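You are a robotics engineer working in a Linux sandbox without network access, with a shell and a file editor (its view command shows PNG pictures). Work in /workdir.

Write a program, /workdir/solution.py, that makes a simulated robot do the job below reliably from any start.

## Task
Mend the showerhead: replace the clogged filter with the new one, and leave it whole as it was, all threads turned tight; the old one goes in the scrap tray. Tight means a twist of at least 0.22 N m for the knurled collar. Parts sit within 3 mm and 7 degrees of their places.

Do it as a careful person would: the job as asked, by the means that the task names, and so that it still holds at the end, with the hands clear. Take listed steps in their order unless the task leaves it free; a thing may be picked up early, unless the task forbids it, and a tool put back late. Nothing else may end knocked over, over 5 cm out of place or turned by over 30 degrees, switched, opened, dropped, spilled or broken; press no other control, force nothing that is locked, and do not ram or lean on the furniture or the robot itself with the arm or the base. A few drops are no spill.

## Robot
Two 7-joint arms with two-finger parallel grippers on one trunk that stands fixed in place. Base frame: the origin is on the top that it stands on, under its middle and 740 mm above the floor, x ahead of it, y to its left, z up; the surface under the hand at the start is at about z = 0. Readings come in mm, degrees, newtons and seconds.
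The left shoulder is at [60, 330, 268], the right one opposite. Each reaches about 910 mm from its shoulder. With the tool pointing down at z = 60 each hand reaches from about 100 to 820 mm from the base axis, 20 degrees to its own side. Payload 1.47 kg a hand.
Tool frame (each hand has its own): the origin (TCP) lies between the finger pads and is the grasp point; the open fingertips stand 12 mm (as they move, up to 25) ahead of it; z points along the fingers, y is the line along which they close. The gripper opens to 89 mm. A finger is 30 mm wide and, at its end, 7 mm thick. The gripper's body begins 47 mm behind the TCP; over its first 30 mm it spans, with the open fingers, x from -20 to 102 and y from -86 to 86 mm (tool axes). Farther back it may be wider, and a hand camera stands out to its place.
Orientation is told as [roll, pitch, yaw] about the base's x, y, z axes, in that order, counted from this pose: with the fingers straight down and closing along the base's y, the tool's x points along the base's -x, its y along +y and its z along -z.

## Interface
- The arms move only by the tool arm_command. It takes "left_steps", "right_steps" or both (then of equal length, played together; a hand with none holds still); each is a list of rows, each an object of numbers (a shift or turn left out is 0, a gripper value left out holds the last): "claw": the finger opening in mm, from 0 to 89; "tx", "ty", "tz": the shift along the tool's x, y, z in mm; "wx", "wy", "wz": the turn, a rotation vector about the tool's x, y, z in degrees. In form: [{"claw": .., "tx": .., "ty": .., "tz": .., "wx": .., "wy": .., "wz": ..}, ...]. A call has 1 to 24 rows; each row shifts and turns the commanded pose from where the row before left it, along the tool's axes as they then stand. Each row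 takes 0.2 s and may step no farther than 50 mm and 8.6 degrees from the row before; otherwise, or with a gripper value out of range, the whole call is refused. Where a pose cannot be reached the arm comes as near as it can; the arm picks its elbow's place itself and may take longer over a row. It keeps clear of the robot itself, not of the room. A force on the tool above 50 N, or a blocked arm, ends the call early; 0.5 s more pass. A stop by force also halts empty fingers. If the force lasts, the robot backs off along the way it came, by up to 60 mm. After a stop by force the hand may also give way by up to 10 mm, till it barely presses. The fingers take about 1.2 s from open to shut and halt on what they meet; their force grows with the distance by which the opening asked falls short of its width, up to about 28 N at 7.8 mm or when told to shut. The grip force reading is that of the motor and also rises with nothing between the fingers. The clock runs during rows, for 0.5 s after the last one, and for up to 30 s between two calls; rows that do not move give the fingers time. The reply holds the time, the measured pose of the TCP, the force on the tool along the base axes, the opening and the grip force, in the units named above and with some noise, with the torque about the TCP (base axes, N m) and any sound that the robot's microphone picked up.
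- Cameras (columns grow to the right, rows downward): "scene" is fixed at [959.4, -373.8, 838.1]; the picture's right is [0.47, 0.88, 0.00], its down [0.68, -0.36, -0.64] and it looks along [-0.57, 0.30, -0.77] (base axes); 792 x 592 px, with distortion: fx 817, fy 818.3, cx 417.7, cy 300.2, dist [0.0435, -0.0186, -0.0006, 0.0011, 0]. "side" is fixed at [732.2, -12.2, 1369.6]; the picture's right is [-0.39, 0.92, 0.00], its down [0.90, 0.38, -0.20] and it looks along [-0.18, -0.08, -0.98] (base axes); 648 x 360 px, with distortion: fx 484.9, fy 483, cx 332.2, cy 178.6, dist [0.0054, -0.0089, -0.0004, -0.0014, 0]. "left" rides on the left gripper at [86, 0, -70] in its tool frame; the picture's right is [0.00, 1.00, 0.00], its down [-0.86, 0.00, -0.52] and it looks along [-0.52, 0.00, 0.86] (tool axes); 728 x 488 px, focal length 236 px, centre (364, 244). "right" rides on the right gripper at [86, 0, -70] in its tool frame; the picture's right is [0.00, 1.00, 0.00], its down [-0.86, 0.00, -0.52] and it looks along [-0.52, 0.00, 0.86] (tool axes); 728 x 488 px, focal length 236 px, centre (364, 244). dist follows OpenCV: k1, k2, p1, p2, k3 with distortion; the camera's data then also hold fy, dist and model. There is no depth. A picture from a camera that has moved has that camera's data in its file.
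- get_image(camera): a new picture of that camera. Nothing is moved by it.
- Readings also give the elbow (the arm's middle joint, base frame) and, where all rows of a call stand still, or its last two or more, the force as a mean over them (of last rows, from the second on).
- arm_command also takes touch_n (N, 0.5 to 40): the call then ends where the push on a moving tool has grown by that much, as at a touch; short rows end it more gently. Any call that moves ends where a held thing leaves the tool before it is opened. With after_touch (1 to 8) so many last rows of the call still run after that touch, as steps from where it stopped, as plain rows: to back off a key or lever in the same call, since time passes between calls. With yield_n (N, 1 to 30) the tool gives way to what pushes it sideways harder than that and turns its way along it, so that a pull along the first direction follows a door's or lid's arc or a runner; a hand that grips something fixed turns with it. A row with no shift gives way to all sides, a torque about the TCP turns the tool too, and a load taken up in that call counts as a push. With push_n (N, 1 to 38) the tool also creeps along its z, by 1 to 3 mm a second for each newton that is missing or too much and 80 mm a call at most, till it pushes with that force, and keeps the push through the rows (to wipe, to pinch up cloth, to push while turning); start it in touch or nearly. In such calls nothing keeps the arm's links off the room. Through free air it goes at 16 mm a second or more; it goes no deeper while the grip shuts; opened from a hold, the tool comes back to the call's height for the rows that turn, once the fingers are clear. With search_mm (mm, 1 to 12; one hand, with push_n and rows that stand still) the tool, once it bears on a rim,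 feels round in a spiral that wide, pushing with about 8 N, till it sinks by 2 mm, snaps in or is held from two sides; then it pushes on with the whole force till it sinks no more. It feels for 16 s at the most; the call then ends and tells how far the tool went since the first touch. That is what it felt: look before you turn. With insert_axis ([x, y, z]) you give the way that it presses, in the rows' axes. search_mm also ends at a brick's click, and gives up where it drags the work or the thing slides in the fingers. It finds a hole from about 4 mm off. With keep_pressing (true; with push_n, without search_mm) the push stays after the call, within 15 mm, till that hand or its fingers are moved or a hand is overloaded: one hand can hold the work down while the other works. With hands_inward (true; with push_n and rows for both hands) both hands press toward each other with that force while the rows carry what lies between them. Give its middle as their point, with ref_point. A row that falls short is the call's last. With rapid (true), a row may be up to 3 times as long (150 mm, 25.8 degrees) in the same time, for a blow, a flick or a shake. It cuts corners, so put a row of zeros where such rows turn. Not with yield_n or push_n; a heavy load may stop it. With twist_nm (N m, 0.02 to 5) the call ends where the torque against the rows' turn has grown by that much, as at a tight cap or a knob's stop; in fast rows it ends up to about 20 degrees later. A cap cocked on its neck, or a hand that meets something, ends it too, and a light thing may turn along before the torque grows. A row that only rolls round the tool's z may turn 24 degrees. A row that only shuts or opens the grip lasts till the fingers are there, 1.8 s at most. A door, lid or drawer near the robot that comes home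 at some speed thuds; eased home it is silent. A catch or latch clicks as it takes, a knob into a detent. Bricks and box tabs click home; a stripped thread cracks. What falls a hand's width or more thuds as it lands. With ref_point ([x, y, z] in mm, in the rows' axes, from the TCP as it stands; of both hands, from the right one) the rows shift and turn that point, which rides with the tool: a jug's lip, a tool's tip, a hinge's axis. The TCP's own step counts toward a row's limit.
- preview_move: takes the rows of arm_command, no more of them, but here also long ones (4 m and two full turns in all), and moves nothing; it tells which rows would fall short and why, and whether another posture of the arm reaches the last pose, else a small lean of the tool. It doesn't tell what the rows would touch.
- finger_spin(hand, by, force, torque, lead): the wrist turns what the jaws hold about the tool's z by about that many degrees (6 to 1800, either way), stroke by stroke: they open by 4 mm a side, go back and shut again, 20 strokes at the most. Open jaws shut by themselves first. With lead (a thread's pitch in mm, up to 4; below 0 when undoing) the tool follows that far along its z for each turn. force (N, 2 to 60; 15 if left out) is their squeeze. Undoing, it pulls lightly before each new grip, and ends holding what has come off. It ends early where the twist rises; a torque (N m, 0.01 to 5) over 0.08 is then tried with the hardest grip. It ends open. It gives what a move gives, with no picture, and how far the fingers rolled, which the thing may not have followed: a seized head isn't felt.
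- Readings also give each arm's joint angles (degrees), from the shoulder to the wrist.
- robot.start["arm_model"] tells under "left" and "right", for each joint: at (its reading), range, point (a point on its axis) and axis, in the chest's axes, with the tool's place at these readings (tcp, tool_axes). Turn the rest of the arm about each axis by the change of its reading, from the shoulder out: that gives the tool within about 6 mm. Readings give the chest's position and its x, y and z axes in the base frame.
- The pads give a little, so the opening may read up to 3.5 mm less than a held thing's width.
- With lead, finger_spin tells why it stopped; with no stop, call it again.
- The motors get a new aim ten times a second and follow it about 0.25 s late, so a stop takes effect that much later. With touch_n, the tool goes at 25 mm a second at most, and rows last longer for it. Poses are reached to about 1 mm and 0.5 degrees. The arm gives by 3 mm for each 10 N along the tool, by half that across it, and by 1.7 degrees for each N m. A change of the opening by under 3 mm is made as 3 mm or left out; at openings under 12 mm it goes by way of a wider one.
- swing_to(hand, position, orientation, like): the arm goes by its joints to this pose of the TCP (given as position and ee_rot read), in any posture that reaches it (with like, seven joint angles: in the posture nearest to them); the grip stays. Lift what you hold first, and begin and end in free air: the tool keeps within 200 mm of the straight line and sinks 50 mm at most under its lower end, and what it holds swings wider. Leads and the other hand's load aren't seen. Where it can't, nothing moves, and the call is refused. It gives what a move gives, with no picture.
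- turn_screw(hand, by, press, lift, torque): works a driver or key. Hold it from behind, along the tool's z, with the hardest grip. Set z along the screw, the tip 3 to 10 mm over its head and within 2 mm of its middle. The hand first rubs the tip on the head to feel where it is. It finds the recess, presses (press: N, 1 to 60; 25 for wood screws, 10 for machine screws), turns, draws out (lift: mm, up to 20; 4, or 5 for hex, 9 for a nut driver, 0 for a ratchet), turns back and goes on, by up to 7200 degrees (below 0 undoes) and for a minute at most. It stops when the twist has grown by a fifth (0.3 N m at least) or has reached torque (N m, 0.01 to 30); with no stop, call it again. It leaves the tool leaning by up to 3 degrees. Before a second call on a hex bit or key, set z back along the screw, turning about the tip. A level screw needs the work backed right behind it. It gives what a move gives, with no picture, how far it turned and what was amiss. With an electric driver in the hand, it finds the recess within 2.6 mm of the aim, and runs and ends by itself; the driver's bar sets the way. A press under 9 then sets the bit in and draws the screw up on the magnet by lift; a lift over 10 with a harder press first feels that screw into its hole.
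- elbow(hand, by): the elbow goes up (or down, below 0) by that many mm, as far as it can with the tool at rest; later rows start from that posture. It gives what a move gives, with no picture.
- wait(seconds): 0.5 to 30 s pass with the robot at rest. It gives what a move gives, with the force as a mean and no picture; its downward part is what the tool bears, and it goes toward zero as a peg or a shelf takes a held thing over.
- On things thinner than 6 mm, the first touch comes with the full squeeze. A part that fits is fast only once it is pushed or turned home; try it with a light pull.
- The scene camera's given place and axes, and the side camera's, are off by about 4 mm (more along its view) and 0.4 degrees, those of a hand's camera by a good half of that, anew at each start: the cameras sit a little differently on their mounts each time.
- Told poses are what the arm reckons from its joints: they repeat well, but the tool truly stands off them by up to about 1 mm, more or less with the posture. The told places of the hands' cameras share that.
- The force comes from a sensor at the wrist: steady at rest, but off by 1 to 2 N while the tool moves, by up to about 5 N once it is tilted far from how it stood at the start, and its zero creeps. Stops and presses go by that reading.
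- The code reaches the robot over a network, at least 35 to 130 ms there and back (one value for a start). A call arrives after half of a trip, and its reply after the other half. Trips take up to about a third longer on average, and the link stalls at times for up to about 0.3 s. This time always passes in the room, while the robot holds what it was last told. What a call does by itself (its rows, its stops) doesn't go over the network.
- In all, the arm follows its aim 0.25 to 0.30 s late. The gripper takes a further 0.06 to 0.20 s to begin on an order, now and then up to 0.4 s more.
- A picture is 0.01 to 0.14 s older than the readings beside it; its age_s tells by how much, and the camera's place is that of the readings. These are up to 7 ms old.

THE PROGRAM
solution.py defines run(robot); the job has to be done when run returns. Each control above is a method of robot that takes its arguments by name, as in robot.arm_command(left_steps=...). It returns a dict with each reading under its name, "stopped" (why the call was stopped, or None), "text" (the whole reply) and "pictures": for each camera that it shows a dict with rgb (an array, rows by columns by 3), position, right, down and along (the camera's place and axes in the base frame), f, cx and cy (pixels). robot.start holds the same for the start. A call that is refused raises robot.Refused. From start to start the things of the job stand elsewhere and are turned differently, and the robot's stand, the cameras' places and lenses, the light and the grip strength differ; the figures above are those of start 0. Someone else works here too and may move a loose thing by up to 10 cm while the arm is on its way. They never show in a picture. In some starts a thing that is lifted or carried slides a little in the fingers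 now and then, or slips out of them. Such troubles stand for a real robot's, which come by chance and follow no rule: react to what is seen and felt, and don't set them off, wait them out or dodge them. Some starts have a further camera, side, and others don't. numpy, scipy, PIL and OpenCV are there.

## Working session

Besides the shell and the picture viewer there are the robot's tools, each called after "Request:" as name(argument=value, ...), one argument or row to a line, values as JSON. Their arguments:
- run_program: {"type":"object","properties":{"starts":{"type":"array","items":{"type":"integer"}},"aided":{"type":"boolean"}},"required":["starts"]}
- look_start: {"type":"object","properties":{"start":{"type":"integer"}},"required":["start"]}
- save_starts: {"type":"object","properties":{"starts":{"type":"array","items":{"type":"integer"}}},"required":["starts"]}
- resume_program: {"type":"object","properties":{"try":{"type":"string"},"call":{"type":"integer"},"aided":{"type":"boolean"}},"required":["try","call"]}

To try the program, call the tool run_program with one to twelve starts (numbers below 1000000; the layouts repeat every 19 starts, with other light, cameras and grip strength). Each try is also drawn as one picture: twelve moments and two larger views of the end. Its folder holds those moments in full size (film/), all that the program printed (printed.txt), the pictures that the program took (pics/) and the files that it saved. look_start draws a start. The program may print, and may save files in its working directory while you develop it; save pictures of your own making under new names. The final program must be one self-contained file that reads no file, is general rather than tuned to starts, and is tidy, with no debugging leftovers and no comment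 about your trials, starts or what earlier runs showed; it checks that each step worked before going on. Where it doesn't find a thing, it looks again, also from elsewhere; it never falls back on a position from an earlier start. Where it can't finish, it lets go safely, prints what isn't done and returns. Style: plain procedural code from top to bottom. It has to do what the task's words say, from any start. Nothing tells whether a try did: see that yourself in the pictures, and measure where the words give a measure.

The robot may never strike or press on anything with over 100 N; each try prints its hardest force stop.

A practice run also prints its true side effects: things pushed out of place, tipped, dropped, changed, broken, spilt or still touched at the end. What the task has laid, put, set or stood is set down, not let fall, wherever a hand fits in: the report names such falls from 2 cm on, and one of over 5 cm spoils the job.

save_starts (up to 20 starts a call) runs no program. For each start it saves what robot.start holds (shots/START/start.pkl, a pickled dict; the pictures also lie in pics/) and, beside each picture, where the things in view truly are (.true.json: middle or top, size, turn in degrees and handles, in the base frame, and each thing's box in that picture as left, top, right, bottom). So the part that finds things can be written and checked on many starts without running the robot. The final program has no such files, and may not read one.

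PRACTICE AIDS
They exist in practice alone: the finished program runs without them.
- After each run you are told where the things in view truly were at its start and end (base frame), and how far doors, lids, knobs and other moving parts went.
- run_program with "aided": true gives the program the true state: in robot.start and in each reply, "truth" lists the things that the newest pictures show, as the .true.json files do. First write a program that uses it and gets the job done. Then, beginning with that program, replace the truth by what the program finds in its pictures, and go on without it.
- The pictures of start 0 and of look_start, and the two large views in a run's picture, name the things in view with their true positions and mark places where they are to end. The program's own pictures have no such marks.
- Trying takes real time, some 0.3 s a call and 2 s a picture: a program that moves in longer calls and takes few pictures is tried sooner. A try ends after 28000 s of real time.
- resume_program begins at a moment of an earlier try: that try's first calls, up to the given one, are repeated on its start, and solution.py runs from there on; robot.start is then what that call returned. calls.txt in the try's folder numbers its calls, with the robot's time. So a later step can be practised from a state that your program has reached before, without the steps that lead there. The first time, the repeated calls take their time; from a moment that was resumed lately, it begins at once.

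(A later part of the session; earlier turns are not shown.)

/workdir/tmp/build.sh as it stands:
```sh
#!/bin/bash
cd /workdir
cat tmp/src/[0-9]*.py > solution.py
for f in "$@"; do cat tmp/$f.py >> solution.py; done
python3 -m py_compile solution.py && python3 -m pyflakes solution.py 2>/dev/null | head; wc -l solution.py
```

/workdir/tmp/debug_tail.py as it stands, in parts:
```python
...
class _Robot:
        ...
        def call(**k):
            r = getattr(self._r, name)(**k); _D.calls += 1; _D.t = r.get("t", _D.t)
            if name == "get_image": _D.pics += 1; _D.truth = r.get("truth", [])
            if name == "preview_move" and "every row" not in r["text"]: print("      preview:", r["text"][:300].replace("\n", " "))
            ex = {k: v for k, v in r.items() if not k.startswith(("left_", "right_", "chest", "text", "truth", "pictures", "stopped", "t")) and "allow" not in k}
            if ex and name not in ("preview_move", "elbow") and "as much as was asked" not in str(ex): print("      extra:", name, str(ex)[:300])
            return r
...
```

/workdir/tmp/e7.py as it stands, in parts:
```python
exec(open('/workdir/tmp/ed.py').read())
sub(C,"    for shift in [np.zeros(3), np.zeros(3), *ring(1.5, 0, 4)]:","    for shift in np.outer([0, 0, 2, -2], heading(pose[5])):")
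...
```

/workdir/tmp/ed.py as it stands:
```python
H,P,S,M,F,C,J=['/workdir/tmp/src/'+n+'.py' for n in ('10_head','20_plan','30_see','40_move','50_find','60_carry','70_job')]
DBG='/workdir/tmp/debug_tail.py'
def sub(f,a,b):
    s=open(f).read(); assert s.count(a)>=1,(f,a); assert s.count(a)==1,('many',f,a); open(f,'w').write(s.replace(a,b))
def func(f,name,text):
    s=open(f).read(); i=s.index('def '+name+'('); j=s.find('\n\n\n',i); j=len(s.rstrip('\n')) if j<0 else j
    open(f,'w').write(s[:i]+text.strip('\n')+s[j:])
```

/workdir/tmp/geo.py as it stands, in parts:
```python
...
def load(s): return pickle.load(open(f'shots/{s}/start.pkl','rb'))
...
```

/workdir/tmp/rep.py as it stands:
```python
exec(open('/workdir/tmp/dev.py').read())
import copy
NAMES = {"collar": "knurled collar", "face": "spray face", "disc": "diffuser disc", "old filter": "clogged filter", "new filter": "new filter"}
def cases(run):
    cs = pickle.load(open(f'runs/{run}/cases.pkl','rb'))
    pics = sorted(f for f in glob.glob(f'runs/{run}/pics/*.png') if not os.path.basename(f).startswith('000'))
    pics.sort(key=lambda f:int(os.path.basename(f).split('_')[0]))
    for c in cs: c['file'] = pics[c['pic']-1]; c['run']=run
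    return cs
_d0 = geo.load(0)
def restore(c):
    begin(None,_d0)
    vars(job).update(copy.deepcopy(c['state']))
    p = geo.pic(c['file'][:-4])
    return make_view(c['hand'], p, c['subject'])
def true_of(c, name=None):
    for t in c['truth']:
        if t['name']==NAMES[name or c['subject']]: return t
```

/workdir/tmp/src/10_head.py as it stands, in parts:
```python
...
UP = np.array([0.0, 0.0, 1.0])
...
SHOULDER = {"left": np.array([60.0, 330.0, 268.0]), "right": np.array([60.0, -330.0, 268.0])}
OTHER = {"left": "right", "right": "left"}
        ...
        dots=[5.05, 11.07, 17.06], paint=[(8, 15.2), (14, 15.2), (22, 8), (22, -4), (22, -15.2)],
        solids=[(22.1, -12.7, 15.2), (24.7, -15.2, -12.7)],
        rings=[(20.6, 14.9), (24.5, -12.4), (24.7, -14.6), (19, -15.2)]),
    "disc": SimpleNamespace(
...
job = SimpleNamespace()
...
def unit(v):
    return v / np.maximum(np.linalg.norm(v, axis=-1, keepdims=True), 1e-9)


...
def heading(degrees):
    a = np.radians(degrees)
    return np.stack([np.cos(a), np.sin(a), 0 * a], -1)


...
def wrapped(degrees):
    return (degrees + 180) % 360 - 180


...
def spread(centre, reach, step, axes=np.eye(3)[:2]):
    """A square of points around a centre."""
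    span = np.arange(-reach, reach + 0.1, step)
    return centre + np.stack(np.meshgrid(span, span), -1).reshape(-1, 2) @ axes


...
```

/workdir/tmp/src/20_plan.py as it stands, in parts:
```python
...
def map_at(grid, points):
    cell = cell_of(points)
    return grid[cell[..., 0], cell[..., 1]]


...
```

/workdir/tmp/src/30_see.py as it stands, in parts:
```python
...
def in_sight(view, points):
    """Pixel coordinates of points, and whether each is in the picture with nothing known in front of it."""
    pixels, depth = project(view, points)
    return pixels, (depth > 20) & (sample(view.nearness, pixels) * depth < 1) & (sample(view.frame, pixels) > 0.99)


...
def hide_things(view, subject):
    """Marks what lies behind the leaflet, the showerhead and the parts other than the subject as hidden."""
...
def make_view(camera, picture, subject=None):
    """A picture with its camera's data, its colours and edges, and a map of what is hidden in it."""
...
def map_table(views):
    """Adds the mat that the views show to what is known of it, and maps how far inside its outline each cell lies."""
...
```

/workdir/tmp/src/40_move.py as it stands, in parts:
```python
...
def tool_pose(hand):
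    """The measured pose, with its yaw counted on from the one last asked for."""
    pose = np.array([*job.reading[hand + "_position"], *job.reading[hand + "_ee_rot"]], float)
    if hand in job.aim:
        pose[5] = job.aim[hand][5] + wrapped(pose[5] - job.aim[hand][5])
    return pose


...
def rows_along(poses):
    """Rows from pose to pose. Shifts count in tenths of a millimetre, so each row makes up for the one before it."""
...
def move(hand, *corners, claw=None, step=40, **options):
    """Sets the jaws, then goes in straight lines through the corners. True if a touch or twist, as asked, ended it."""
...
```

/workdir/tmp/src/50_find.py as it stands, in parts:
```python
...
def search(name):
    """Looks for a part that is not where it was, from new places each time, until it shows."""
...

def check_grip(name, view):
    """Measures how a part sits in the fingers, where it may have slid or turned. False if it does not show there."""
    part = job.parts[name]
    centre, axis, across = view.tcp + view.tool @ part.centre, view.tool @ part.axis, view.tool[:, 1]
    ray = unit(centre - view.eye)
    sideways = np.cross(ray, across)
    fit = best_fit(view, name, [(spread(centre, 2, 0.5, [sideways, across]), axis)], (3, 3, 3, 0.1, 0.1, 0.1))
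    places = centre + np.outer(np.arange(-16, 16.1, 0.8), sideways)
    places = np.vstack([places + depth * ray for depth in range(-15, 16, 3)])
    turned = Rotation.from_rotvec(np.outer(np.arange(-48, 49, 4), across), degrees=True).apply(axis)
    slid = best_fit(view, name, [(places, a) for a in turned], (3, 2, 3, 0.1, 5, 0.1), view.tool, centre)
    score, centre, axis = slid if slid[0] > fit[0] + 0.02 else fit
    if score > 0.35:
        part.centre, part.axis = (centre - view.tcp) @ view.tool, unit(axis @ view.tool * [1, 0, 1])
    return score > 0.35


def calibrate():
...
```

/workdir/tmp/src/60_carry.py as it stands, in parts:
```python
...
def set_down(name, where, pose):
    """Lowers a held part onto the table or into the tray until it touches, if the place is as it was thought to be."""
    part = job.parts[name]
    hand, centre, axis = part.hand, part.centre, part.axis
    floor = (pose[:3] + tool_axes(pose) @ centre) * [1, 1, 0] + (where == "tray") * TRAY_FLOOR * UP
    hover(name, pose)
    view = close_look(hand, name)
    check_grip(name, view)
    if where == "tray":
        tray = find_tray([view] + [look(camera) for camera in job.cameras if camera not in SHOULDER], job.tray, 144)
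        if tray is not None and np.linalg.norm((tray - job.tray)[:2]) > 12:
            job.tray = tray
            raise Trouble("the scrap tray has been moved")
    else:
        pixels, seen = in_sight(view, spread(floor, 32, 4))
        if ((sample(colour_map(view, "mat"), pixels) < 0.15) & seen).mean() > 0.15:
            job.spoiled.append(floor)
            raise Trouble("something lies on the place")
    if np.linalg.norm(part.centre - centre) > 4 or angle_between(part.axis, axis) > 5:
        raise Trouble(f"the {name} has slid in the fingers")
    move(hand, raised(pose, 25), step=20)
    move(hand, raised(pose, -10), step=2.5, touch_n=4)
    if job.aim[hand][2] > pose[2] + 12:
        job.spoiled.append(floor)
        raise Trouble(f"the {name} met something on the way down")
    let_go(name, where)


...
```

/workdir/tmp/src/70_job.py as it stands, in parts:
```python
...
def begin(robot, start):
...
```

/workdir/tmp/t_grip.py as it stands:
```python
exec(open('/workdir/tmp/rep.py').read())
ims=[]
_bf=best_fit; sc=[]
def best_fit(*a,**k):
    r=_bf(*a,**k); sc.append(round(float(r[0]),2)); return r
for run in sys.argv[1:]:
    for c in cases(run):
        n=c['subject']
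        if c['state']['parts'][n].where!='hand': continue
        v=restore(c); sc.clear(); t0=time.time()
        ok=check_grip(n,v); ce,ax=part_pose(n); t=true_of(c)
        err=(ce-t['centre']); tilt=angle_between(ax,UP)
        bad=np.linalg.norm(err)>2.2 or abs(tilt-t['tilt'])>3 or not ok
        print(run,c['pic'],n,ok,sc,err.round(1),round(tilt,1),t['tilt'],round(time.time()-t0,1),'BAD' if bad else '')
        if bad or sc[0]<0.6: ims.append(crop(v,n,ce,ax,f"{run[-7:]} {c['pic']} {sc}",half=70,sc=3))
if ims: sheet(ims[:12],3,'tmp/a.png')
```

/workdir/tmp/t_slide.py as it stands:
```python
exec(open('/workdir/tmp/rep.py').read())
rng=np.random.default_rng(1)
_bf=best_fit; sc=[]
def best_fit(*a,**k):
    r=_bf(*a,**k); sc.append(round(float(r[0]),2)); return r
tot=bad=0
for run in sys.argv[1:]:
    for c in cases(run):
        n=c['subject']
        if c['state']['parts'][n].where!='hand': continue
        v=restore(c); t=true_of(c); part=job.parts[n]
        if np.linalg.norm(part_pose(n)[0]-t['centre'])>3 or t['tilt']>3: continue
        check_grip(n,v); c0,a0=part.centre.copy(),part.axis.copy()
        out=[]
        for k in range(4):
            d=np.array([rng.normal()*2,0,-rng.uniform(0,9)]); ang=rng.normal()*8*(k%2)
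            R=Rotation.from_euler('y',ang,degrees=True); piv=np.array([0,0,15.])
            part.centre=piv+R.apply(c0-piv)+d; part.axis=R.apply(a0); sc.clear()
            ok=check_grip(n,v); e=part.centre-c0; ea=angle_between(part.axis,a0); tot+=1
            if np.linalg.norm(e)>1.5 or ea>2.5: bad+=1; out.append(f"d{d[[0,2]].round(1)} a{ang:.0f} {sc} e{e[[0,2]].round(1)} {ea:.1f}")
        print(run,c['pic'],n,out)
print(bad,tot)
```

View /workdir/tmp/a.png

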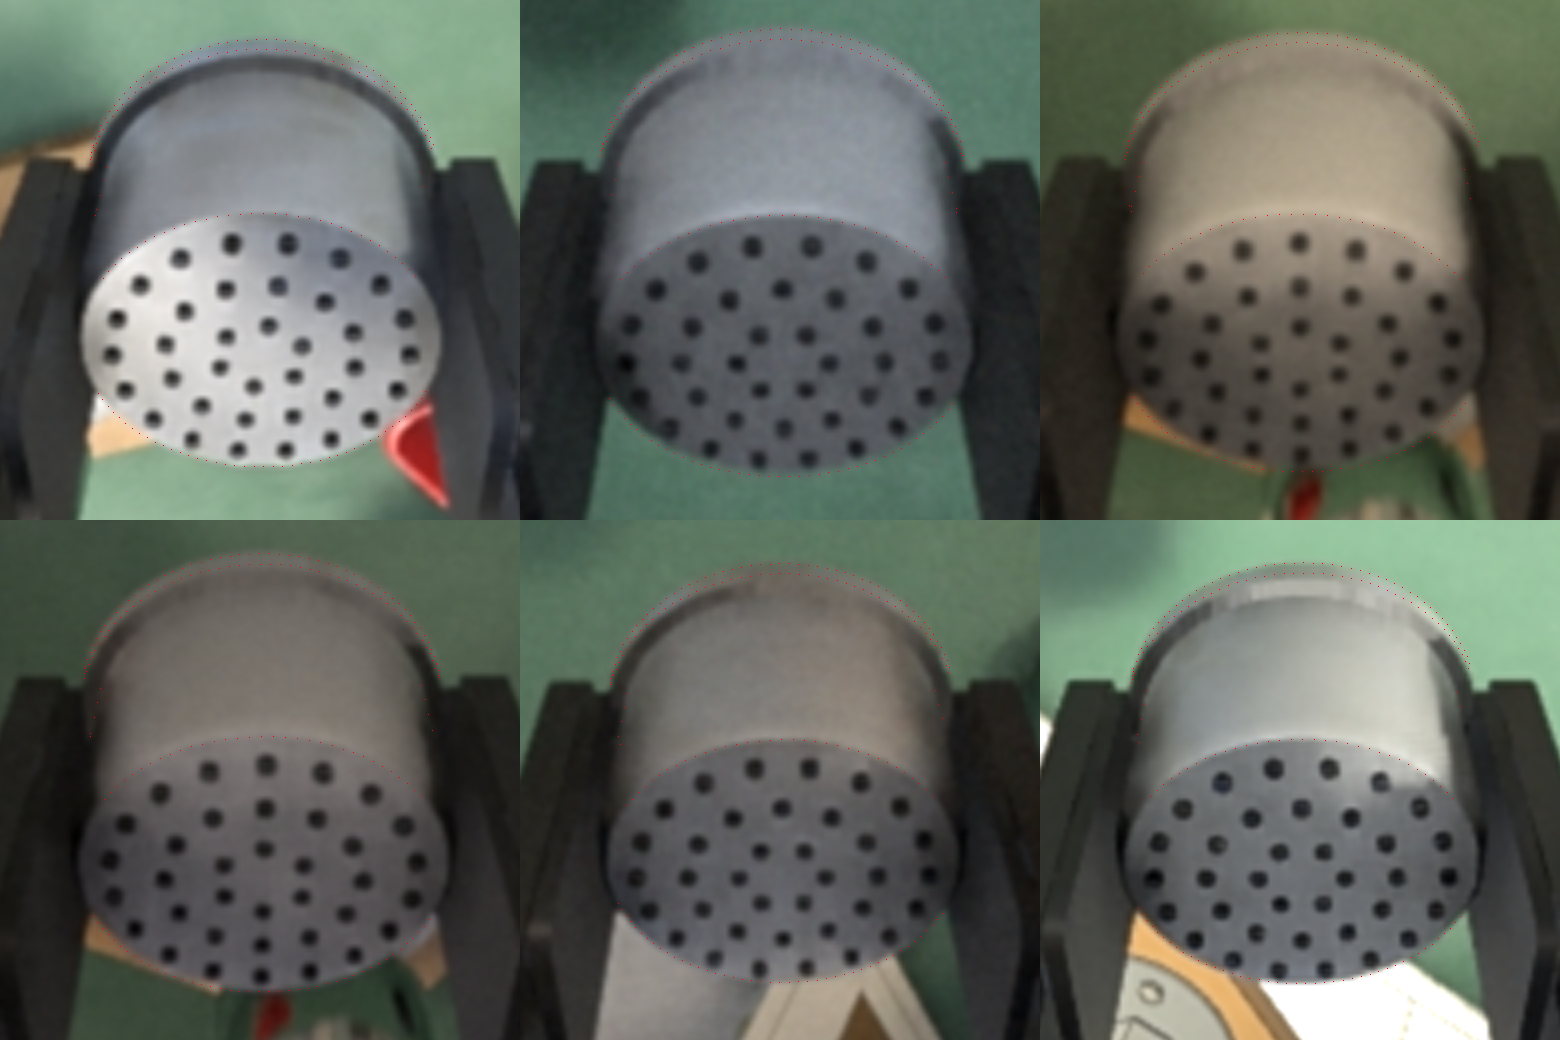

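```bash
cd /workdir; python3 - <<'E'
exec(open('/workdir/tmp/ed.py').read())
sub(H,'''        solids=[(22.1, -12.7, 15.2), (24.7, -15.2, -12.7)],
        rings=[(20.6, 14.9), (24.5, -12.4), (24.7, -14.6), (19, -15.2)]),''',
'''        solids=[(22.1, -11, 15.2), (24.7, -15.2, -11)],
        rings=[(20.6, 14.9), (24.6, -10.9), (24.7, -14.8), (19, -15.2)]),''')
func(F,'check_grip','''
def check_grip(name, view):
    """Measures how a part sits in the fingers, where it may have slid or turned. False if it does not show there."""
    part = job.parts[name]
    centre, axis, across = view.tcp + view.tool @ part.centre, view.tool @ part.axis, view.tool[:, 1]
    ray = unit(centre - view.eye)
    places = np.vstack([spread(centre - drop * UP, 1, 0.5, view.tool.T[:2]) for drop in np.arange(-2, 12, 0.7)])
    sunk = best_fit(view, name, [(places, axis)], (1, 2, 3, 0.1, 0.1, 0.1), view.tool, centre)
    places = centre + np.outer(np.arange(-16, 16.1, 0.8), np.cross(ray, across))
    places = np.vstack([places + depth * ray for depth in range(-15, 16, 3)])
    axes = Rotation.from_rotvec(np.outer(np.arange(-48, 49, 4), across), degrees=True).apply(axis)
    turned = best_fit(view, name, [(places, a) for a in axes], (3, 2, 3, 0.1, 5, 0.1), view.tool, centre)
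    score, centre, axis = turned if turned[0] > sunk[0] + 0.04 else sunk
    if score > 0.35:
        part.centre, part.axis = (centre - view.tcp) @ view.tool, unit(axis @ view.tool * [1, 0, 1])
    return score > 0.35
''')
sub(C,'''        pixels, seen = in_sight(view, spread(floor, 32, 4))
''','''        hide_things(view, None)
        pixels, seen = in_sight(view, spread(floor, 32, 4))
''')
E
sed -i 's/d=np.array(\[rng.normal()\*2,0,-rng.uniform(0,9)\])/d=np.array([rng.normal()*(0.5+1.5*(k%2)),0,-rng.uniform(0,9)])/' tmp/t_slide.py
(python3 tmp/t_grip.py 021_start0 021_start2 022_start3 022_start5 022_start6 022_start7 > tmp/o1.txt &  python3 tmp/t_slide.py 022_start3 022_start5 022_start6 022_start7 > tmp/o2.txt; wait); cat tmp/o1.txt tmp/o2.txt
```

```text
021_start0 14 collar True [0.77, 0.77] [-0.2  0.6  1. ] 0.1 0 1.1 
021_start0 17 face True [0.84, 0.84] [-0.7 -0.1 -0.4] 0.1 0 1.6 
021_start0 20 disc True [0.88, 0.88] [-0.9 -0.4 -0.1] 0.4 0 1.9 
021_start0 23 old filter True [0.67, 0.67] [-0.7  1.  -0.1] 0.1 0 1.3 
021_start0 26 old filter True [0.57, 0.6] [  5.1   7.1 -10.9] 0.0 4 1.7 BAD
021_start0 32 new filter True [0.64, 0.65] [-0.6  0.1 -0.1] 0.2 0 1.8 
021_start0 33 new filter True [0.54, 0.6] [  6.6  -7.2 -21.1] 3.5 24 1.3 BAD
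021_start0 34 new filter True [0.63, 0.63] [-1.5  0.8 -0.7] 0.2 1 1.3 
021_start0 35 new filter True [0.5, 0.6] [  8.   -5.1 -20.7] 3.7 22 1.5 BAD
021_start0 36 new filter True [0.67, 0.67] [-0.3  0.   0.4] 0.2 1 1.3 
021_start0 40 disc True [0.85, 0.85] [-0.8 -0.2 -0.4] 0.1 0 1.5 
021_start0 45 face True [0.78, 0.79] [-0.5 -0.3 -0.1] 0.2 0 1.6 
021_start0 46 face True [0.74, 0.74] [-0.2  0.4  0.3] 0.2 0 2.0 
021_start0 50 face True [0.83, 0.83] [-0.4  0.2  0.3] 0.1 0 1.6 
021_start0 55 collar True [0.76, 0.77] [-0.6  1.  -0.1] 0.1 0 1.1 
021_start2 14 collar True [0.8, 0.8] [-0.3 -0.1  0.3] 0.2 0 1.2 
021_start2 17 face True [0.8, 0.8] [-0.7 -0.1  0. ] 0.1 0 1.7 
021_start2 20 disc True [0.88, 0.88] [-0.5 -0.2 -0. ] 0.2 0 1.5 
021_start2 23 old filter True [0.68, 0.68] [-0.4  1.2 -0.2] 0.1 0 1.4 
021_start2 29 new filter True [0.71, 0.71] [-1.   0.7 -0. ] 0.2 0 1.5 
021_start2 30 new filter True [0.72, 0.72] [-1.2  0.5 -0. ] 0.2 0 1.5 
021_start2 34 new filter True [0.7, 0.7] [-0.8  0.   0.4] 0.1 0 1.4 
021_start2 35 new filter True [0.69, 0.69] [-1.3  0.4  0.4] 0.2 0 1.4 
021_start2 36 new filter True [0.71, 0.71] [-0.5 -0.   0.3] 0.2 0 1.5 
021_start2 37 new filter True [0.7, 0.7] [-0.8  0.7  0.3] 0.2 0 1.5 
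021_start2 41 new filter True [0.73, 0.73] [-0.3  0.3  0.6] 0.3 0 1.4 
021_start2 42 new filter True [0.54, 0.59] [  5.9  -7.6 -17.3] 3.0 24 1.5 BAD
021_start2 43 new filter True [0.58, 0.61] [ 0.6  0.1 -0.6] 0.2 2 1.4 
021_start2 47 disc True [0.86, 0.86] [-1.   0.3 -0.6] 0.2 0 1.3 
021_start2 52 face True [0.85, 0.85] [-0.4 -0.2  0.1] 0.2 0 1.7 
021_start2 57 collar True [0.76, 0.76] [-1.1  0.3  0.8] 0.2 0 1.3 
022_start3 14 collar True [0.65, 0.65] [ 0.7 -0.1  0.6] 0.4 0 1.3 
022_start3 17 face True [0.78, 0.78] [ 0.3  0.8 -0. ] 0.2 0 1.9 
022_start3 20 disc True [0.83, 0.84] [-0.1 -0.   0.5] 0.3 0 1.5 
022_start3 23 old filter True [0.66, 0.66] [ 1.7  1.4 -0.4] 0.2 0 1.5 BAD
022_start3 34 new filter True [0.62, 0.62] [0.5 1.3 0.6] 0.1 0 1.4 
022_start3 38 disc True [0.83, 0.83] [ 0.5  0.9 -0.4] 0.3 1 1.6 
022_start3 43 face True [0.77, 0.77] [0.6 0.4 0.1] 0.2 0 1.8 
022_start3 48 collar True [0.72, 0.72] [0.6 0.2 0.7] 0.3 0 1.3 
022_start5 14 collar True [0.63, 0.63] [0.7 1.2 0.6] 0.3 1 1.3 
022_start5 17 face True [0.79, 0.79] [0.2 1.  0.8] 0.2 0 1.9 
022_start5 20 disc True [0.81, 0.8] [ 0.8  0.7 -0.4] 0.1 0 1.7 
022_start5 23 old filter True [0.54, 0.54] [1.1 1.4 0. ] 0.1 0 1.5 
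022_start5 29 new filter True [0.62, 0.62] [1.2 1.3 0.4] 0.3 0 1.6 
022_start5 33 disc True [0.8, 0.79] [ 0.6  1.2 -0.2] 0.2 1 1.4 
022_start5 38 face True [0.78, 0.78] [-0.1  0.2  0.6] 0.1 0 2.1 
022_start5 43 collar True [0.6, 0.6] [0.3 0.6 0.8] 0.2 1 1.4 
022_start6 14 collar True [0.75, 0.75] [-0.3 -0.   0.1] 0.1 0 1.3 
022_start6 17 face True [0.85, 0.84] [-0.3  0.1 -0.8] 0.2 1 1.9 
022_start6 20 disc True [0.82, 0.82] [-0.5  0.2 -0.5] 0.3 0 1.7 
022_start6 26 old filter True [0.72, 0.72] [ 0.4  1.1 -0.4] 0.1 0 1.4 
022_start7 14 collar True [0.79, 0.79] [ 0.2  0.4 -0.1] 0.1 0 1.2 
022_start7 17 face True [0.73, 0.73] [0.1 0.2 0.6] 0.2 0 1.9 
022_start7 20 disc True [0.87, 0.88] [ 0.1  0.1 -0.2] 0.2 1 1.5 
022_start7 23 old filter True [0.7, 0.69] [-0.9  1.4  0. ] 0.1 0 1.4 
022_start7 29 new filter True [0.69, 0.69] [ 0.1  1.  -0.2] 0.2 0 1.5 
022_start7 33 disc True [0.81, 0.81] [ 0.2  1.1 -0.8] 0.2 1 1.5 
022_start7 38 face True [0.75, 0.75] [-0.   0.9 -0.5] 0.1 0 2.0 
022_start7 43 collar True [0.67, 0.67] [0.4 0.7 0.2] 0.1 0 1.6 
022_start3 14 collar []
022_start3 17 face []
022_start3 20 disc ['d[ 4.1 -8.3] a5 [0.79, 0.79] e[ 4.8 -5.5] 5.3']
022_start3 23 old filter []
022_start3 34 new filter ['d[-0.  -4.2] a-3 [0.56, 0.6] e[-0.7 -0. ] 2.5']
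022_start3 38 disc ['d[-2.2 -2.5] a-4 [0.8, 0.81] e[-1.9  1.9] 3.7']
022_start3 43 face []
022_start3 48 collar []
022_start5 14 collar []
022_start5 17 face []
022_start5 20 disc ['d[-1.  -5.2] a4 [0.77, 0.78] e[ 0.5 -0.6] 4.3']
022_start5 23 old filter []
022_start5 29 new filter []
022_start5 33 disc ['d[ 1.3 -8.9] a2 [0.77, 0.76] e[ 2.2 -2. ] 1.7']
022_start5 38 face []
022_start5 43 collar []
022_start6 14 collar ['d[ 4.  -5.4] a3 [0.68, 0.71] e[ 1.9 -2.2] 3.0']
022_start6 17 face []
022_start6 20 disc ['d[ 0.1 -1.3] a6 [0.81, 0.81] e[ 1.9 -1.7] 6.0', 'd[-1.1 -1.7] a4 [0.81, 0.81] e[ 0.5 -0.5] 4.1']
022_start6 26 old filter []
022_start7 14 collar []
022_start7 17 face []
022_start7 20 disc []
022_start7 23 old filter []
022_start7 29 new filter ['d[ 1.3 -4.5] a-2 [0.64, 0.67] e[ 0.  -1.9] 2.5']
022_start7 33 disc ['d[ 0.6 -8.5] a-2 [0.76, 0.77] e[-1.1  1.1] 2.4']
022_start7 38 face ['d[ 0.7 -0.6] a-0 [0.75, 0.76] e[ 0.9 -1.3] 0.0']
022_start7 43 collar []
11 112
```

```bash
cd /workdir; cat > tmp/exp_keep.py <<'E'


import re as _re, json as _json
def run(robot):
    begin(robot, robot.start)
    out = []
    def goto(hand, pose):
        pose = np.array(pose, float); pose[5] = job.aim[hand][5] + wrapped(pose[5] - job.aim[hand][5])
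        try:
            move(hand, pose)
        except Trouble as e:
            print("goto", e)
        call("elbow", hand=hand, by=200); job.aim[hand] = tool_pose(hand)
    def probe(hand, centre, thetas, tag):
        for theta in thetas:
            for z in (30, 130):
                for rel in (0, 90, 180, 270):
                    yaw = job.aim[hand][5] + wrapped(theta + rel - job.aim[hand][5])
                    radii = np.arange(310, 70, -11.0)
                    line = [np.r_[centre[:2] + r * heading(theta)[:2], z, 0, 0, yaw] for r in radii]
                    top = line[0].copy(); top[2] = 250
                    text = call("preview_move", **{hand + "_steps": rows_along([job.aim[hand], top] + line)})["text"]
                    m = _re.search(r"\(row (\d+): ([^;]*);", text)
                    r, why = (None, "") if not m else (radii[max(int(m.group(1)) - 2, 0)] + 5, m.group(2))
                    out.append(dict(tag=tag, hand=hand, theta=theta, z=z, rel=rel, r=r, why=why, text=text[:250], j=job.reading[OTHER[hand] + "_joint angles"]))
                print(tag, hand, theta, z, [(o["r"], o["why"][10:]) for o in out[-4:]])
    for idle, s in (("right", 1), ("left", -1)):
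        hand = OTHER[idle]
        for az in (-70, -35, 0):
            p = SHOULDER[idle] + 420 * heading(s * az)
            goto(idle, [p[0], p[1], 420, 0, 0, s * az])
            goto(hand, [350, s * 60, 300, 0, 0, -s * 45])
            print(idle, job.reading[idle + "_joint angles"], hand, job.reading[hand + "_joint angles"])
            probe(hand, SHOULDER[idle], [s * t for t in (30, 55, 80, 100)], f"{idle}{az}")
        goto(idle, [*(SHOULDER[idle] + 420 * heading(-s * 60))[:2], 420, 0, 0, -s * 60])
        goto(hand, [400, s * 250, 300, 0, 0, 0])
        probe(hand, SHOULDER[hand], [-s * t for t in (-30, 0, 45, 80)], "own")
        goto(hand, [400, s * 400, 400, 0, 0, 0])
    _json.dump(out, open("keep.json", "w"), default=float)
E
tmp/build.sh exp_keep
```

```text
1549 solution.py
```

Request:
run_program(
  starts=[0],
)

```text
start 0: the program ran to its end; ended at 94 s after 292 calls; force stops 0; side effects: none; picture: runs/023_start0/film.png
truly, at the start (base frame, mm): new filter middle [269.0, -78.0, 30.0], turned 75.0 degrees; spray face middle [400.0, -75.0, 96.0], turned 0.0 degrees; knurled collar middle [400.0, -75.0, 79.0], turned 0.0 degrees; scrap tray top [696.0, -2.0, 4.0], turned -7.0 degrees; leaflet middle [284.0, 122.0, 133.0], turned 6.0 degrees
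truly, at the end (base frame, mm): new filter middle [269.0, -78.0, 30.0], turned 75.0 degrees; spray face middle [400.0, -75.0, 96.0], turned 0.0 degrees; knurled collar middle [400.0, -75.0, 79.0], turned 0.0 degrees; scrap tray top [696.0, -2.0, 4.0], turned -7.0 degrees; leaflet middle [284.0, 122.0, 133.0], turned 6.0 degrees
is at the shoulder)')]
left0 right -100 30 [(np.float64(315.0), "uld meet the robot's body"), (np.float64(315.0), "uld meet the robot's body"), (np.float64(315.0), "uld meet the robot's body"), (np.float64(315.0), ' at its end (1 is at the shoulder)')]
left0 right -100 130 [(np.float64(315.0), "uld meet the robot's body"), (np.float64(315.0), "uld meet the robot's body"), (np.float64(315.0), "uld meet the robot's body"), (np.float64(315.0), ' at its end (1 is at the shoulder)')]
goto the left arm was held up: stopped in row 2 (left hand): the arm was blocked (forearm on something outside); the commanded pose is now the measured one
own right -30 30 [(np.float64(194.0), "uld meet the robot's body"), (np.float64(315.0), ' at its end (1 is at the shoulder)'), (np.float64(315.0), "uld meet the robot's body"), (np.float64(172.0), ' its end (1 is at the shoulder)')]
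own right -30 130 [(np.float64(172.0), "uld meet the robot's body"), (np.float64(315.0), ' at its end (1 is at the shoulder)'), (np.float64(315.0), "uld meet the robot's body"), (np.float64(150.0), "uld meet the robot's body")]
own right 0 30 [(np.float64(194.0), "uld meet the robot's body"), (np.float64(315.0), ' at its end (1 is at the shoulder)'), (np.float64(172.0), ' its end (1 is at the shoulder)'), (np.float64(172.0), ' its end (1 is at the shoulder)')]
own right 0 130 [(np.float64(172.0), "uld meet the robot's body"), (np.float64(315.0), ' at its end (1 is at the shoulder)'), (np.float64(139.0), "uld meet the robot's body"), (np.float64(150.0), "uld meet the robot's body")]
own right 45 30 [(np.float64(172.0), ' its end (1 is at the shoulder)'), (np.float64(315.0), ', 7 at its end (1 is at the shoulder)'), (np.float64(172.0), ' its end (1 is at the shoulder)'), (np.float64(172.0), ' its end (1 is at the shoulder)')]
own right 45 130 [(np.float64(172.0), "uld meet the robot's body"), (np.float64(315.0), ', 7 at its end (1 is at the shoulder)'), (np.float64(139.0), "uld meet the robot's body"), (np.float64(150.0), "uld meet the robot's body")]
own right 80 30 [(np.float64(172.0), ' its end (1 is at the shoulder)'), (np.float64(315.0), ' at its end (1 is at the shoulder)'), (np.float64(194.0), "uld meet the robot's body"), (np.float64(315.0), "uld meet the robot's body")]
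own right 80 130 [(np.float64(172.0), "uld meet the robot's body"), (np.float64(315.0), ' at its end (1 is at the shoulder)'), (np.float64(128.0), "uld meet the robot's body"), (np.float64(150.0), "uld meet the robot's body")]
```

```bash
cd /workdir; sed 's/np.float64//g; s/ at its end (1 is at the shoulder)/JL/g; s/ its end (1 is at the shoulder)/JL/g; s/uld meet the other arm/OA/g; s/uld meet the robot.s body/BODY/g' runs/023_start0/printed.txt | cut -c1-170
```

```text
right [-28.8, -10.9, -35.6, 94.5, -6.3, 94.6, -174.3] left [71.0, -17.7, -24.3, 121.4, -7.6, 75.1, -175.3]
right-70 left 30 30 [((172.0), 'OA'), ((161.0), 'OA'), ((315.0), 'JL'), ((315.0), 'JL')]
right-70 left 30 130 [((183.0), 'OA'), ((161.0), 'OA'), ((315.0), 'JL'), ((315.0), 'JL')]
right-70 left 55 30 [((172.0), 'OA'), ((315.0), 'JL'), ((315.0), 'JL'), ((172.0), 'OA')]
right-70 left 55 130 [((216.0), 'OA'), ((315.0), 'JL'), ((315.0), 'JL'), ((183.0), 'OA')]
right-70 left 80 30 [((282.0), 'JL'), ((315.0), 'JL'), ((282.0), 'JL'), ((315.0), "BODY")]
right-70 left 80 130 [((205.0), 'OA'), ((315.0), 'JL'), ((238.0), 'JL'), ((172.0), 'OA')]
right-70 left 100 30 [((315.0), "BODY"), ((315.0), 'JL'), ((315.0), "BODY"), ((315.0), "BODY")]
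right-70 left 100 130 [((315.0), "BODY"), ((315.0), 'JL'), ((315.0), "BODY"), ((315.0), "BODY")]
right [-0.9, -10.7, -29.4, 95.2, -5.3, 93.8, -175.3] left [71.0, -17.9, -24.5, 121.5, -7.3, 74.9, -175.6]
right-35 left 30 30 [((172.0), "BODY"), ((161.0), "BODY"), ((315.0), 'JL'), ((315.0), 'JL')]
right-35 left 30 130 [((172.0), 'OA'), ((150.0), 'OA'), ((315.0), 'JL'), ((315.0), 'JL')]
right-35 left 55 30 [((172.0), "BODY"), ((315.0), 'JL'), ((315.0), 'JL'), ((161.0), "BODY")]
right-35 left 55 130 [((172.0), 'OA'), ((315.0), 'JL'), ((315.0), 'JL'), ((150.0), 'OA')]
right-35 left 80 30 [((282.0), 'JL'), ((315.0), 'JL'), ((282.0), 'JL'), ((315.0), "BODY")]
right-35 left 80 130 [((216.0), 'OA'), ((315.0), 'JL'), ((238.0), 'JL'), ((183.0), 'OA')]
right-35 left 100 30 [((315.0), "BODY"), ((315.0), 'JL'), ((315.0), "BODY"), ((315.0), "BODY")]
right-35 left 100 130 [((315.0), "BODY"), ((315.0), 'JL'), ((315.0), "BODY"), ((315.0), "BODY")]
right [35.2, -10.2, -30.7, 94.5, -5.1, 94.4, -175.4] left [71.0, -17.7, -24.2, 121.4, -7.6, 75.1, -175.3]
right0 left 30 30 [((172.0), "BODY"), ((161.0), "BODY"), ((315.0), 'JL'), ((315.0), 'JL')]
right0 left 30 130 [((172.0), 'OA'), ((150.0), 'OA'), ((315.0), 'JL'), ((315.0), 'JL')]
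right0 left 55 30 [((172.0), "BODY"), ((315.0), 'JL'), ((315.0), 'JL'), ((161.0), "BODY")]
right0 left 55 130 [((172.0), 'OA'), ((315.0), 'JL'), ((315.0), 'JL'), ((150.0), 'OA')]
right0 left 80 30 [((282.0), 'JL'), ((315.0), 'JL'), ((282.0), 'JL'), ((315.0), "BODY")]
right0 left 80 130 [((172.0), 'OA'), ((315.0), 'JL'), ((238.0), 'JL'), ((150.0), 'OA')]
right0 left 100 30 [((315.0), "BODY"), ((315.0), 'JL'), ((315.0), "BODY"), ((315.0), "BODY")]
right0 left 100 130 [((315.0), "BODY"), ((315.0), 'JL'), ((315.0), "BODY"), ((315.0), "BODY")]
goto the left arm was held up: stopped in row 3 (left hand): the arm was blocked (forearm on something outside); the commanded pose is now the measured one
own left 30 30 [((194.0), "BODY"), ((172.0), 'JL'), ((315.0), "BODY"), ((315.0), 'JL')]
own left 30 130 [((172.0), "BODY"), ((150.0), "BODY"), ((315.0), "BODY"), ((315.0), 'JL')]
own left 0 30 [((194.0), "BODY"), ((172.0), 'JL'), ((315.0), "BODY"), ((315.0), 'JL')]
own left 0 130 [((172.0), "BODY"), ((150.0), "BODY"), ((315.0), "BODY"), ((315.0), 'JL')]
own left -45 30 [((172.0), 'JL'), ((172.0), 'JL'), ((172.0), 'JL'), ((315.0), ', 7JL')]
own left -45 130 [((172.0), "BODY"), ((150.0), "BODY"), ((139.0), "BODY"), ((315.0), ', 7JL')]
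own left -80 30 [((172.0), 'JL'), ((315.0), "BODY"), ((172.0), 'JL'), ((315.0), 'JL')]
own left -80 130 [((172.0), "BODY"), ((150.0), "BODY"), ((128.0), "BODY"), ((315.0), 'JL')]
goto the left arm was held up: stopped in row 2 (left hand): the arm was blocked (forearm on something outside); the commanded pose is now the measured one
goto the left arm was held up: stopped in row 2 (left hand): the arm was blocked (forearm on something outside); the commanded pose is now the measured one
left [66.9, -21.4, -24.2, 124.5, -9.9, 76.8, -168.6] right [70.5, -17.8, -24.0, 121.5, -7.6, 74.9, -175.5]
left-70 right -30 30 [((315.0), 'OA'), ((315.0), 'OA'), ((315.0), 'OA'), ((315.0), 'OA')]
left-70 right -30 130 [((315.0), 'OA'), ((315.0), 'OA'), ((315.0), 'OA'), ((315.0), 'OA')]
left-70 right -55 30 [((172.0), "BODY"), ((161.0), "BODY"), ((315.0), 'JL'), ((315.0), 'JL')]
left-70 right -55 130 [((172.0), 'OA'), ((150.0), 'OA'), ((315.0), 'JL'), ((315.0), 'JL')]
left-70 right -80 30 [((172.0), "BODY"), ((315.0), "BODY"), ((315.0), "BODY"), ((315.0), 'JL')]
left-70 right -80 130 [((172.0), 'OA'), ((150.0), 'OA'), ((238.0), 'JL'), ((315.0), 'JL')]
left-70 right -100 30 [((315.0), "BODY"), ((315.0), "BODY"), ((315.0), "BODY"), ((315.0), 'JL')]
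left-70 right -100 130 [((315.0), "BODY"), ((315.0), "BODY"), ((315.0), "BODY"), ((315.0), 'JL')]
goto the left arm was held up: stopped in row 2 (left hand): the arm was blocked (forearm on something outside); the commanded pose is now the measured one
left [66.7, -21.5, -24.0, 124.4, -10.2, 77.2, -168.3] right [70.6, -17.7, -23.8, 121.6, -7.5, 74.7, -175.2]
left-35 right -30 30 [((315.0), 'OA'), ((315.0), 'OA'), ((315.0), 'OA'), ((315.0), 'OA')]
left-35 right -30 130 [((315.0), 'OA'), ((315.0), 'OA'), ((315.0), 'OA'), ((315.0), 'OA')]
left-35 right -55 30 [((172.0), "BODY"), ((161.0), "BODY"), ((315.0), 'JL'), ((315.0), 'JL')]
left-35 right -55 130 [((172.0), 'OA'), ((150.0), 'OA'), ((315.0), 'JL'), ((315.0), 'JL')]
left-35 right -80 30 [((172.0), "BODY"), ((315.0), "BODY"), ((282.0), 'JL'), ((315.0), 'JL')]
left-35 right -80 130 [((172.0), 'OA'), ((150.0), 'OA'), ((238.0), 'JL'), ((315.0), 'JL')]
left-35 right -100 30 [((315.0), "BODY"), ((315.0), "BODY"), ((315.0), "BODY"), ((315.0), 'JL')]
left-35 right -100 130 [((315.0), "BODY"), ((315.0), "BODY"), ((315.0), "BODY"), ((315.0), 'JL')]
goto the left arm was held up: stopped in row 2 (left hand): the arm was blocked (forearm on something outside); the commanded pose is now the measured one
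left [66.0, -21.3, -24.1, 123.7, -10.5, 78.4, -167.9] right [70.5, -17.8, -23.8, 121.6, -7.6, 74.9, -175.3]
left0 right -30 30 [((315.0), 'OA'), ((315.0), 'OA'), ((315.0), 'OA'), ((315.0), 'OA')]
left0 right -30 130 [((315.0), 'OA'), ((315.0), 'OA'), ((315.0), 'OA'), ((315.0), 'OA')]
left0 right -55 30 [((172.0), "BODY"), ((161.0), "BODY"), ((315.0), 'JL'), ((315.0), 'JL')]
left0 right -55 130 [((172.0), 'OA'), ((150.0), 'OA'), ((315.0), 'JL'), ((315.0), 'JL')]
left0 right -80 30 [((172.0), "BODY"), ((315.0), "BODY"), ((315.0), "BODY"), ((315.0), 'JL')]
left0 right -80 130 [((172.0), 'OA'), ((150.0), 'OA'), ((238.0), 'JL'), ((315.0), 'JL')]
left0 right -100 30 [((315.0), "BODY"), ((315.0), "BODY"), ((315.0), "BODY"), ((315.0), 'JL')]
left0 right -100 130 [((315.0), "BODY"), ((315.0), "BODY"), ((315.0), "BODY"), ((315.0), 'JL')]
goto the left arm was held up: stopped in row 2 (left hand): the arm was blocked (forearm on something outside); the commanded pose is now the measured one
own right -30 30 [((194.0), "BODY"), ((315.0), 'JL'), ((315.0), "BODY"), ((172.0), 'JL')]
own right -30 130 [((172.0), "BODY"), ((315.0), 'JL'), ((315.0), "BODY"), ((150.0), "BODY")]
own right 0 30 [((194.0), "BODY"), ((315.0), 'JL'), ((172.0), 'JL'), ((172.0), 'JL')]
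own right 0 130 [((172.0), "BODY"), ((315.0), 'JL'), ((139.0), "BODY"), ((150.0), "BODY")]
own right 45 30 [((172.0), 'JL'), ((315.0), ', 7JL'), ((172.0), 'JL'), ((172.0), 'JL')]
own right 45 130 [((172.0), "BODY"), ((315.0), ', 7JL'), ((139.0), "BODY"), ((150.0), "BODY")]
own right 80 30 [((172.0), 'JL'), ((315.0), 'JL'), ((194.0), "BODY"), ((315.0), "BODY")]
own right 80 130 [((172.0), "BODY"), ((315.0), 'JL'), ((128.0), "BODY"), ((150.0), "BODY")]
```

View /workdir/runs/023_start0/film.png

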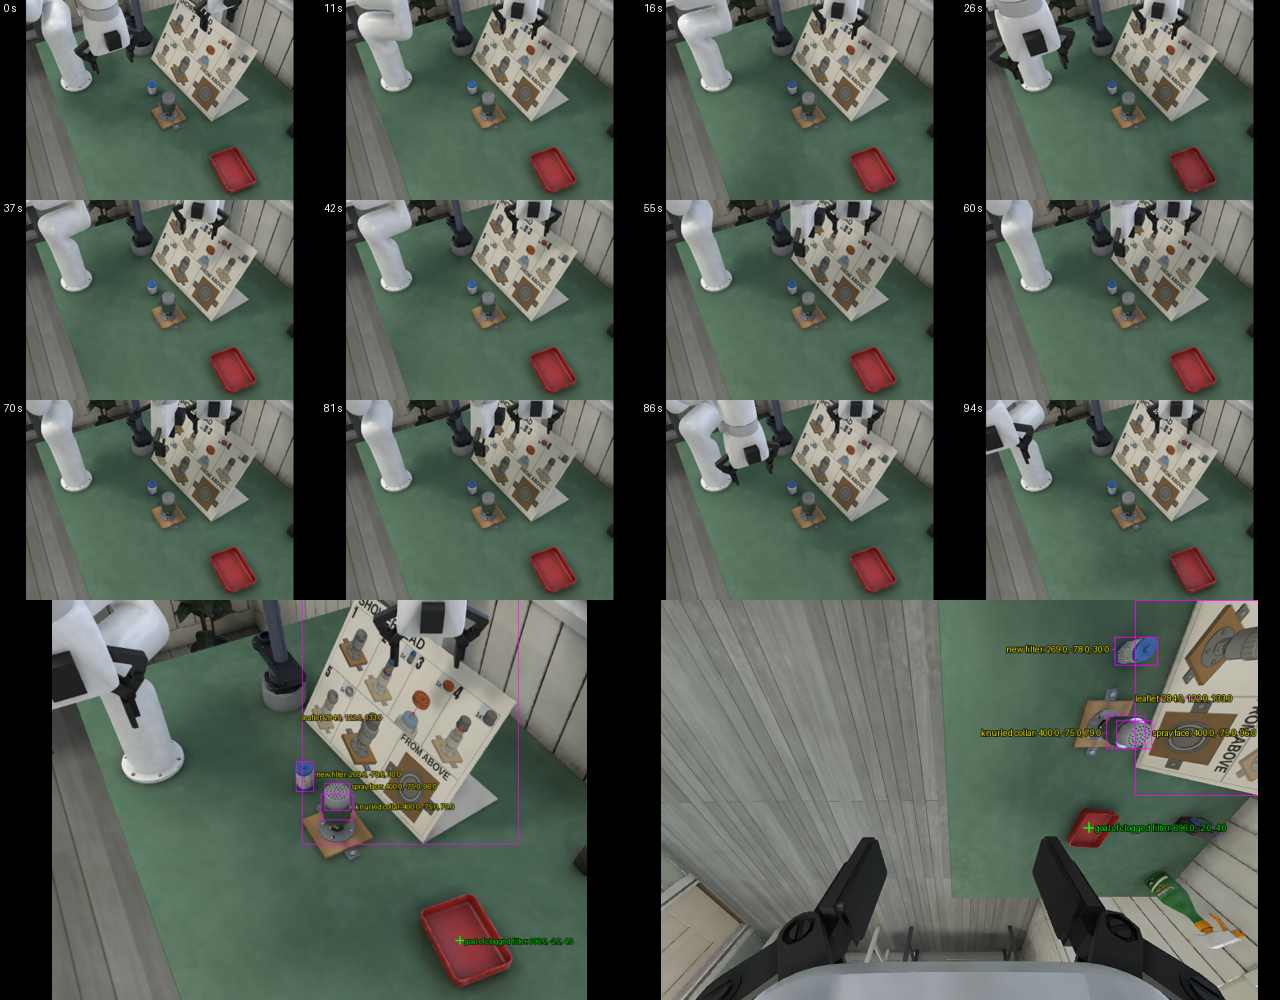

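```bash
cd /workdir; grep -v preview runs/023_start0/calls.txt | cut -c1-260 | head -50; cat tmp/geo.py | head -60; cat tmp/t_start.py
```

```text
1 3.6 s arm_command
2 5.6 s elbow
3 7.5 s arm_command
4 8.5 s elbow
37 15.9 s arm_command
38 16.9 s elbow
39 17.7 s arm_command
40 18.7 s elbow
73 26.1 s arm_command
74 27.1 s elbow
75 27.9 s arm_command
76 28.9 s elbow
109 37.4 s arm_command
110 38.5 s elbow
111 39.7 s arm_command
112 40.7 s elbow
145 46.8 s arm_command
146 47.8 s elbow
147 48.8 s arm_command
148 49.7 s elbow
149 54.6 s arm_command
150 55.6 s elbow
183 61.8 s arm_command
184 62.8 s elbow
185 64.5 s arm_command
186 65.4 s elbow
219 71.5 s arm_command
220 72.5 s elbow
221 73.4 s arm_command
222 74.4 s elbow
255 80.8 s arm_command
256 81.8 s elbow
257 84.5 s arm_command
258 85.7 s elbow
291 92.6 s arm_command
292 93.6 s elbow
import pickle,json,numpy as np,cv2
def proj(pic,P):
    P=np.asarray(P,float)-pic['position']
    z=P@pic['along']; x=P@pic['right']/z; y=P@pic['down']/z
    if 'dist' in pic:
        k1,k2,p1,p2,k3=pic['dist']; r=x*x+y*y; g=1+k1*r+k2*r*r+k3*r**3
        x,y=x*g+2*p1*x*y+p2*(r+2*x*x),y*g+p1*(r+2*y*y)+2*p2*x*y
    return np.stack([pic['cx']+pic['f']*x,pic['cy']+pic.get('fy',pic['f'])*y],-1)
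def load(s): return pickle.load(open(f'shots/{s}/start.pkl','rb'))
def line(im,pic,P,col,sc=1):
    cv2.polylines(im,[np.round((proj(pic,P)+.5)*sc-.5).astype(np.int32)],False,col,1,cv2.LINE_AA)
def circ(c,r):
    a=np.linspace(0,2*np.pi,40); return np.array(c)+r*np.stack([np.cos(a),np.sin(a),0*a],-1)
def box(im,pic,lo,hi,col,R=np.eye(3),p=np.zeros(3),sc=1):
    for a in range(3):
        for i in (0,1):
            for j in (0,1):
                A=np.zeros((2,3)); A[:,a]=lo[a],hi[a]; A[:,(a+1)%3]=(lo,hi)[i][(a+1)%3]; A[:,(a+2)%3]=(lo,hi)[j][(a+2)%3]
                line(im,pic,A@R.T+p,col,sc)
def ray(pic,u,v):
    x=(u-pic['cx'])/pic['f'];y=(v-pic['cy'])/pic.get('fy',pic['f'])
    r=x*x+y*y
    if 'dist' in pic: g=1+pic['dist'][0]*r+pic['dist'][1]*r*r; x/=g;y/=g
    return np.array(pic['along'])+x*np.array(pic['right'])+y*np.array(pic['down'])
def hit(pic,u,v,ax,val):
    d=ray(pic,u,v);o=np.array(pic['position']);return o+d*(val-o[ax])/d[ax]
def pic(path):
    d=json.load(open(path+'.json')); d['rgb']=cv2.imread(path+'.png')[:,:,::-1].copy(); return d
exec(open('tmp/dev.py').read())
ims=[]
for s in map(int,sys.argv[1:]):
    d=geo.load(s); T=truth_of(s); begin(None,d); t0=time.time()
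    if os.environ.get('NOSIDE'): d['pictures'].pop('side',None)
    views=[make_view(c,p) for c,p in d['pictures'].items()]; t1=time.time()
    om=match; map_table(views)
    sc=[]
    def match(*a):
        r=om(*a); sc.append(round(float(r[1]),2)); return r
    job.head=find_head(views); tr=find_tray(views); lf=find_leaflet(views); match=om
    tt=T['scrap tray']; tl=T.get('leaflet')
    print(s,sc,'head',None if job.head is None else (job.head[:2]-T['spray face']['centre'][:2]).round(), 'tray',None if tr is None else ((tr[:2]-tt.get('top',tt.get('centre'))[:2]).round(),round((tr[2]-tt['yaw']+90)%180-90)),'leaf',lf if tl is None or lf is None else ((lf[:2]-tl['centre'][:2]).round(),round((lf[2]-tl['yaw']+180)%360-180)),round(t1-t0,1),round(time.time()-t1,1))
    job.tray,job.leaflet=tr,lf; map_obstacles()
    im=np.zeros((CELLS,CELLS,3),np.uint8); im[job.inside>0]=(60,60,60); im[job.mat]=(0,140,0); H=height_map(3,()); im[...,2]=np.clip(H,0,255); im[H>0,0]=120
    im=np.ascontiguousarray(im[::-1,::-1][50:450,50:450]); cv2.putText(im,str(s),(4,16),0,.6,(0,255,255)); ims.append(cv2.resize(im,None,fx=.8,fy=.8,interpolation=cv2.INTER_AREA))
sheet(ims,5,'tmp/a.png')
```

```bash
cd /workdir; cat > tmp/t_wall.py <<'E'
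exec(open('tmp/dev.py').read())
d=geo.load(0); begin(None,d)
views=[make_view(c,p) for c,p in d['pictures'].items()]; map_table(views)
print(json.dumps(d['arm_model']['left'],default=lambda a:np.round(a,3).tolist())[:1500])
def fk(hand,q):
    m=d['arm_model'][hand]; J=m['joints']; R=np.eye(3); t=np.zeros(3); pts=[]
    for j,a in zip(J,q):
        p=R@np.array(j['point'])+t; ax=R@np.array(j['axis']); pts.append(p)
        Q=Rotation.from_rotvec(ax*(a-j['at']),degrees=True).as_matrix(); R=Q@R; t=Q@(t-p)+p
    pts.append(R@np.array(m['tcp'])+t)
    return np.array(pts)+[0,0,267.8]
for q in ([66.9,-21.4,-24.2,124.5,-9.9,76.8,-168.6],[71.0, -17.7, -24.3, 121.4, -7.6, 75.1, -175.3],d['left_joint angles']):
    P_=fk('left',q); print(P_.round(), map_at(job.inside,P_).round())
E
python3 tmp/t_wall.py; python3 tmp/t_start.py 0 1 2 3 4 5 6 7 8 9 10 11 12 13 14 15 16 17 18 > /dev/null
```

```text
{"at": [49.93, -18.39, -12.44, 117.3, -3.92, 80.63, -141.18], "range": [[-175.0, 175.0], [-116.0, 118.0], [-175.0, 175.0], [-3.0, 181.0], [-175.0, 175.0], [-95.0, 178.0], [-175.0, 175.0]], "point": [[60.0, 330.0, 0.0], [60.0, 330.0, 0.0], [0.5, 400.7, 278.1], [40.5, 370.8, 294.2], [317.2, 155.6, 315.2], [317.2, 155.6, 315.2], [376.5, 107.9, 218.3]], "axis": [[0.0, 0.0, -1.0], [0.7652, 0.6437, 0.0], [0.2031, -0.2415, -0.9489], [0.6157, 0.7851, -0.068], [-0.7697, 0.6176, 0.1615], [0.6258, 0.78, -0.0004], [-0.0008, 0.0012, 1.0]], "slides": [false, false, false, false, false, false, false], "tcp": [376.6, 107.8, 68.5], "tool_axes": [[-1.0, -0.0015, -0.0008], [-0.0015, 1.0, -0.0012], [0.0008, -0.0012, -1.0]]}Traceback (most recent call last):
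  File "/workdir/tmp/t_wall.py", line 13, in <module>
    P_=fk('left',q); print(P_.round(), map_at(job.inside,P_).round())
  File "/workdir/tmp/t_wall.py", line 6, in fk
    m=d['arm_model'][hand]; J=m['joints']; R=np.eye(3); t=np.zeros(3); pts=[]
                              ~^^^^^^^^^^
KeyError: 'joints'
```

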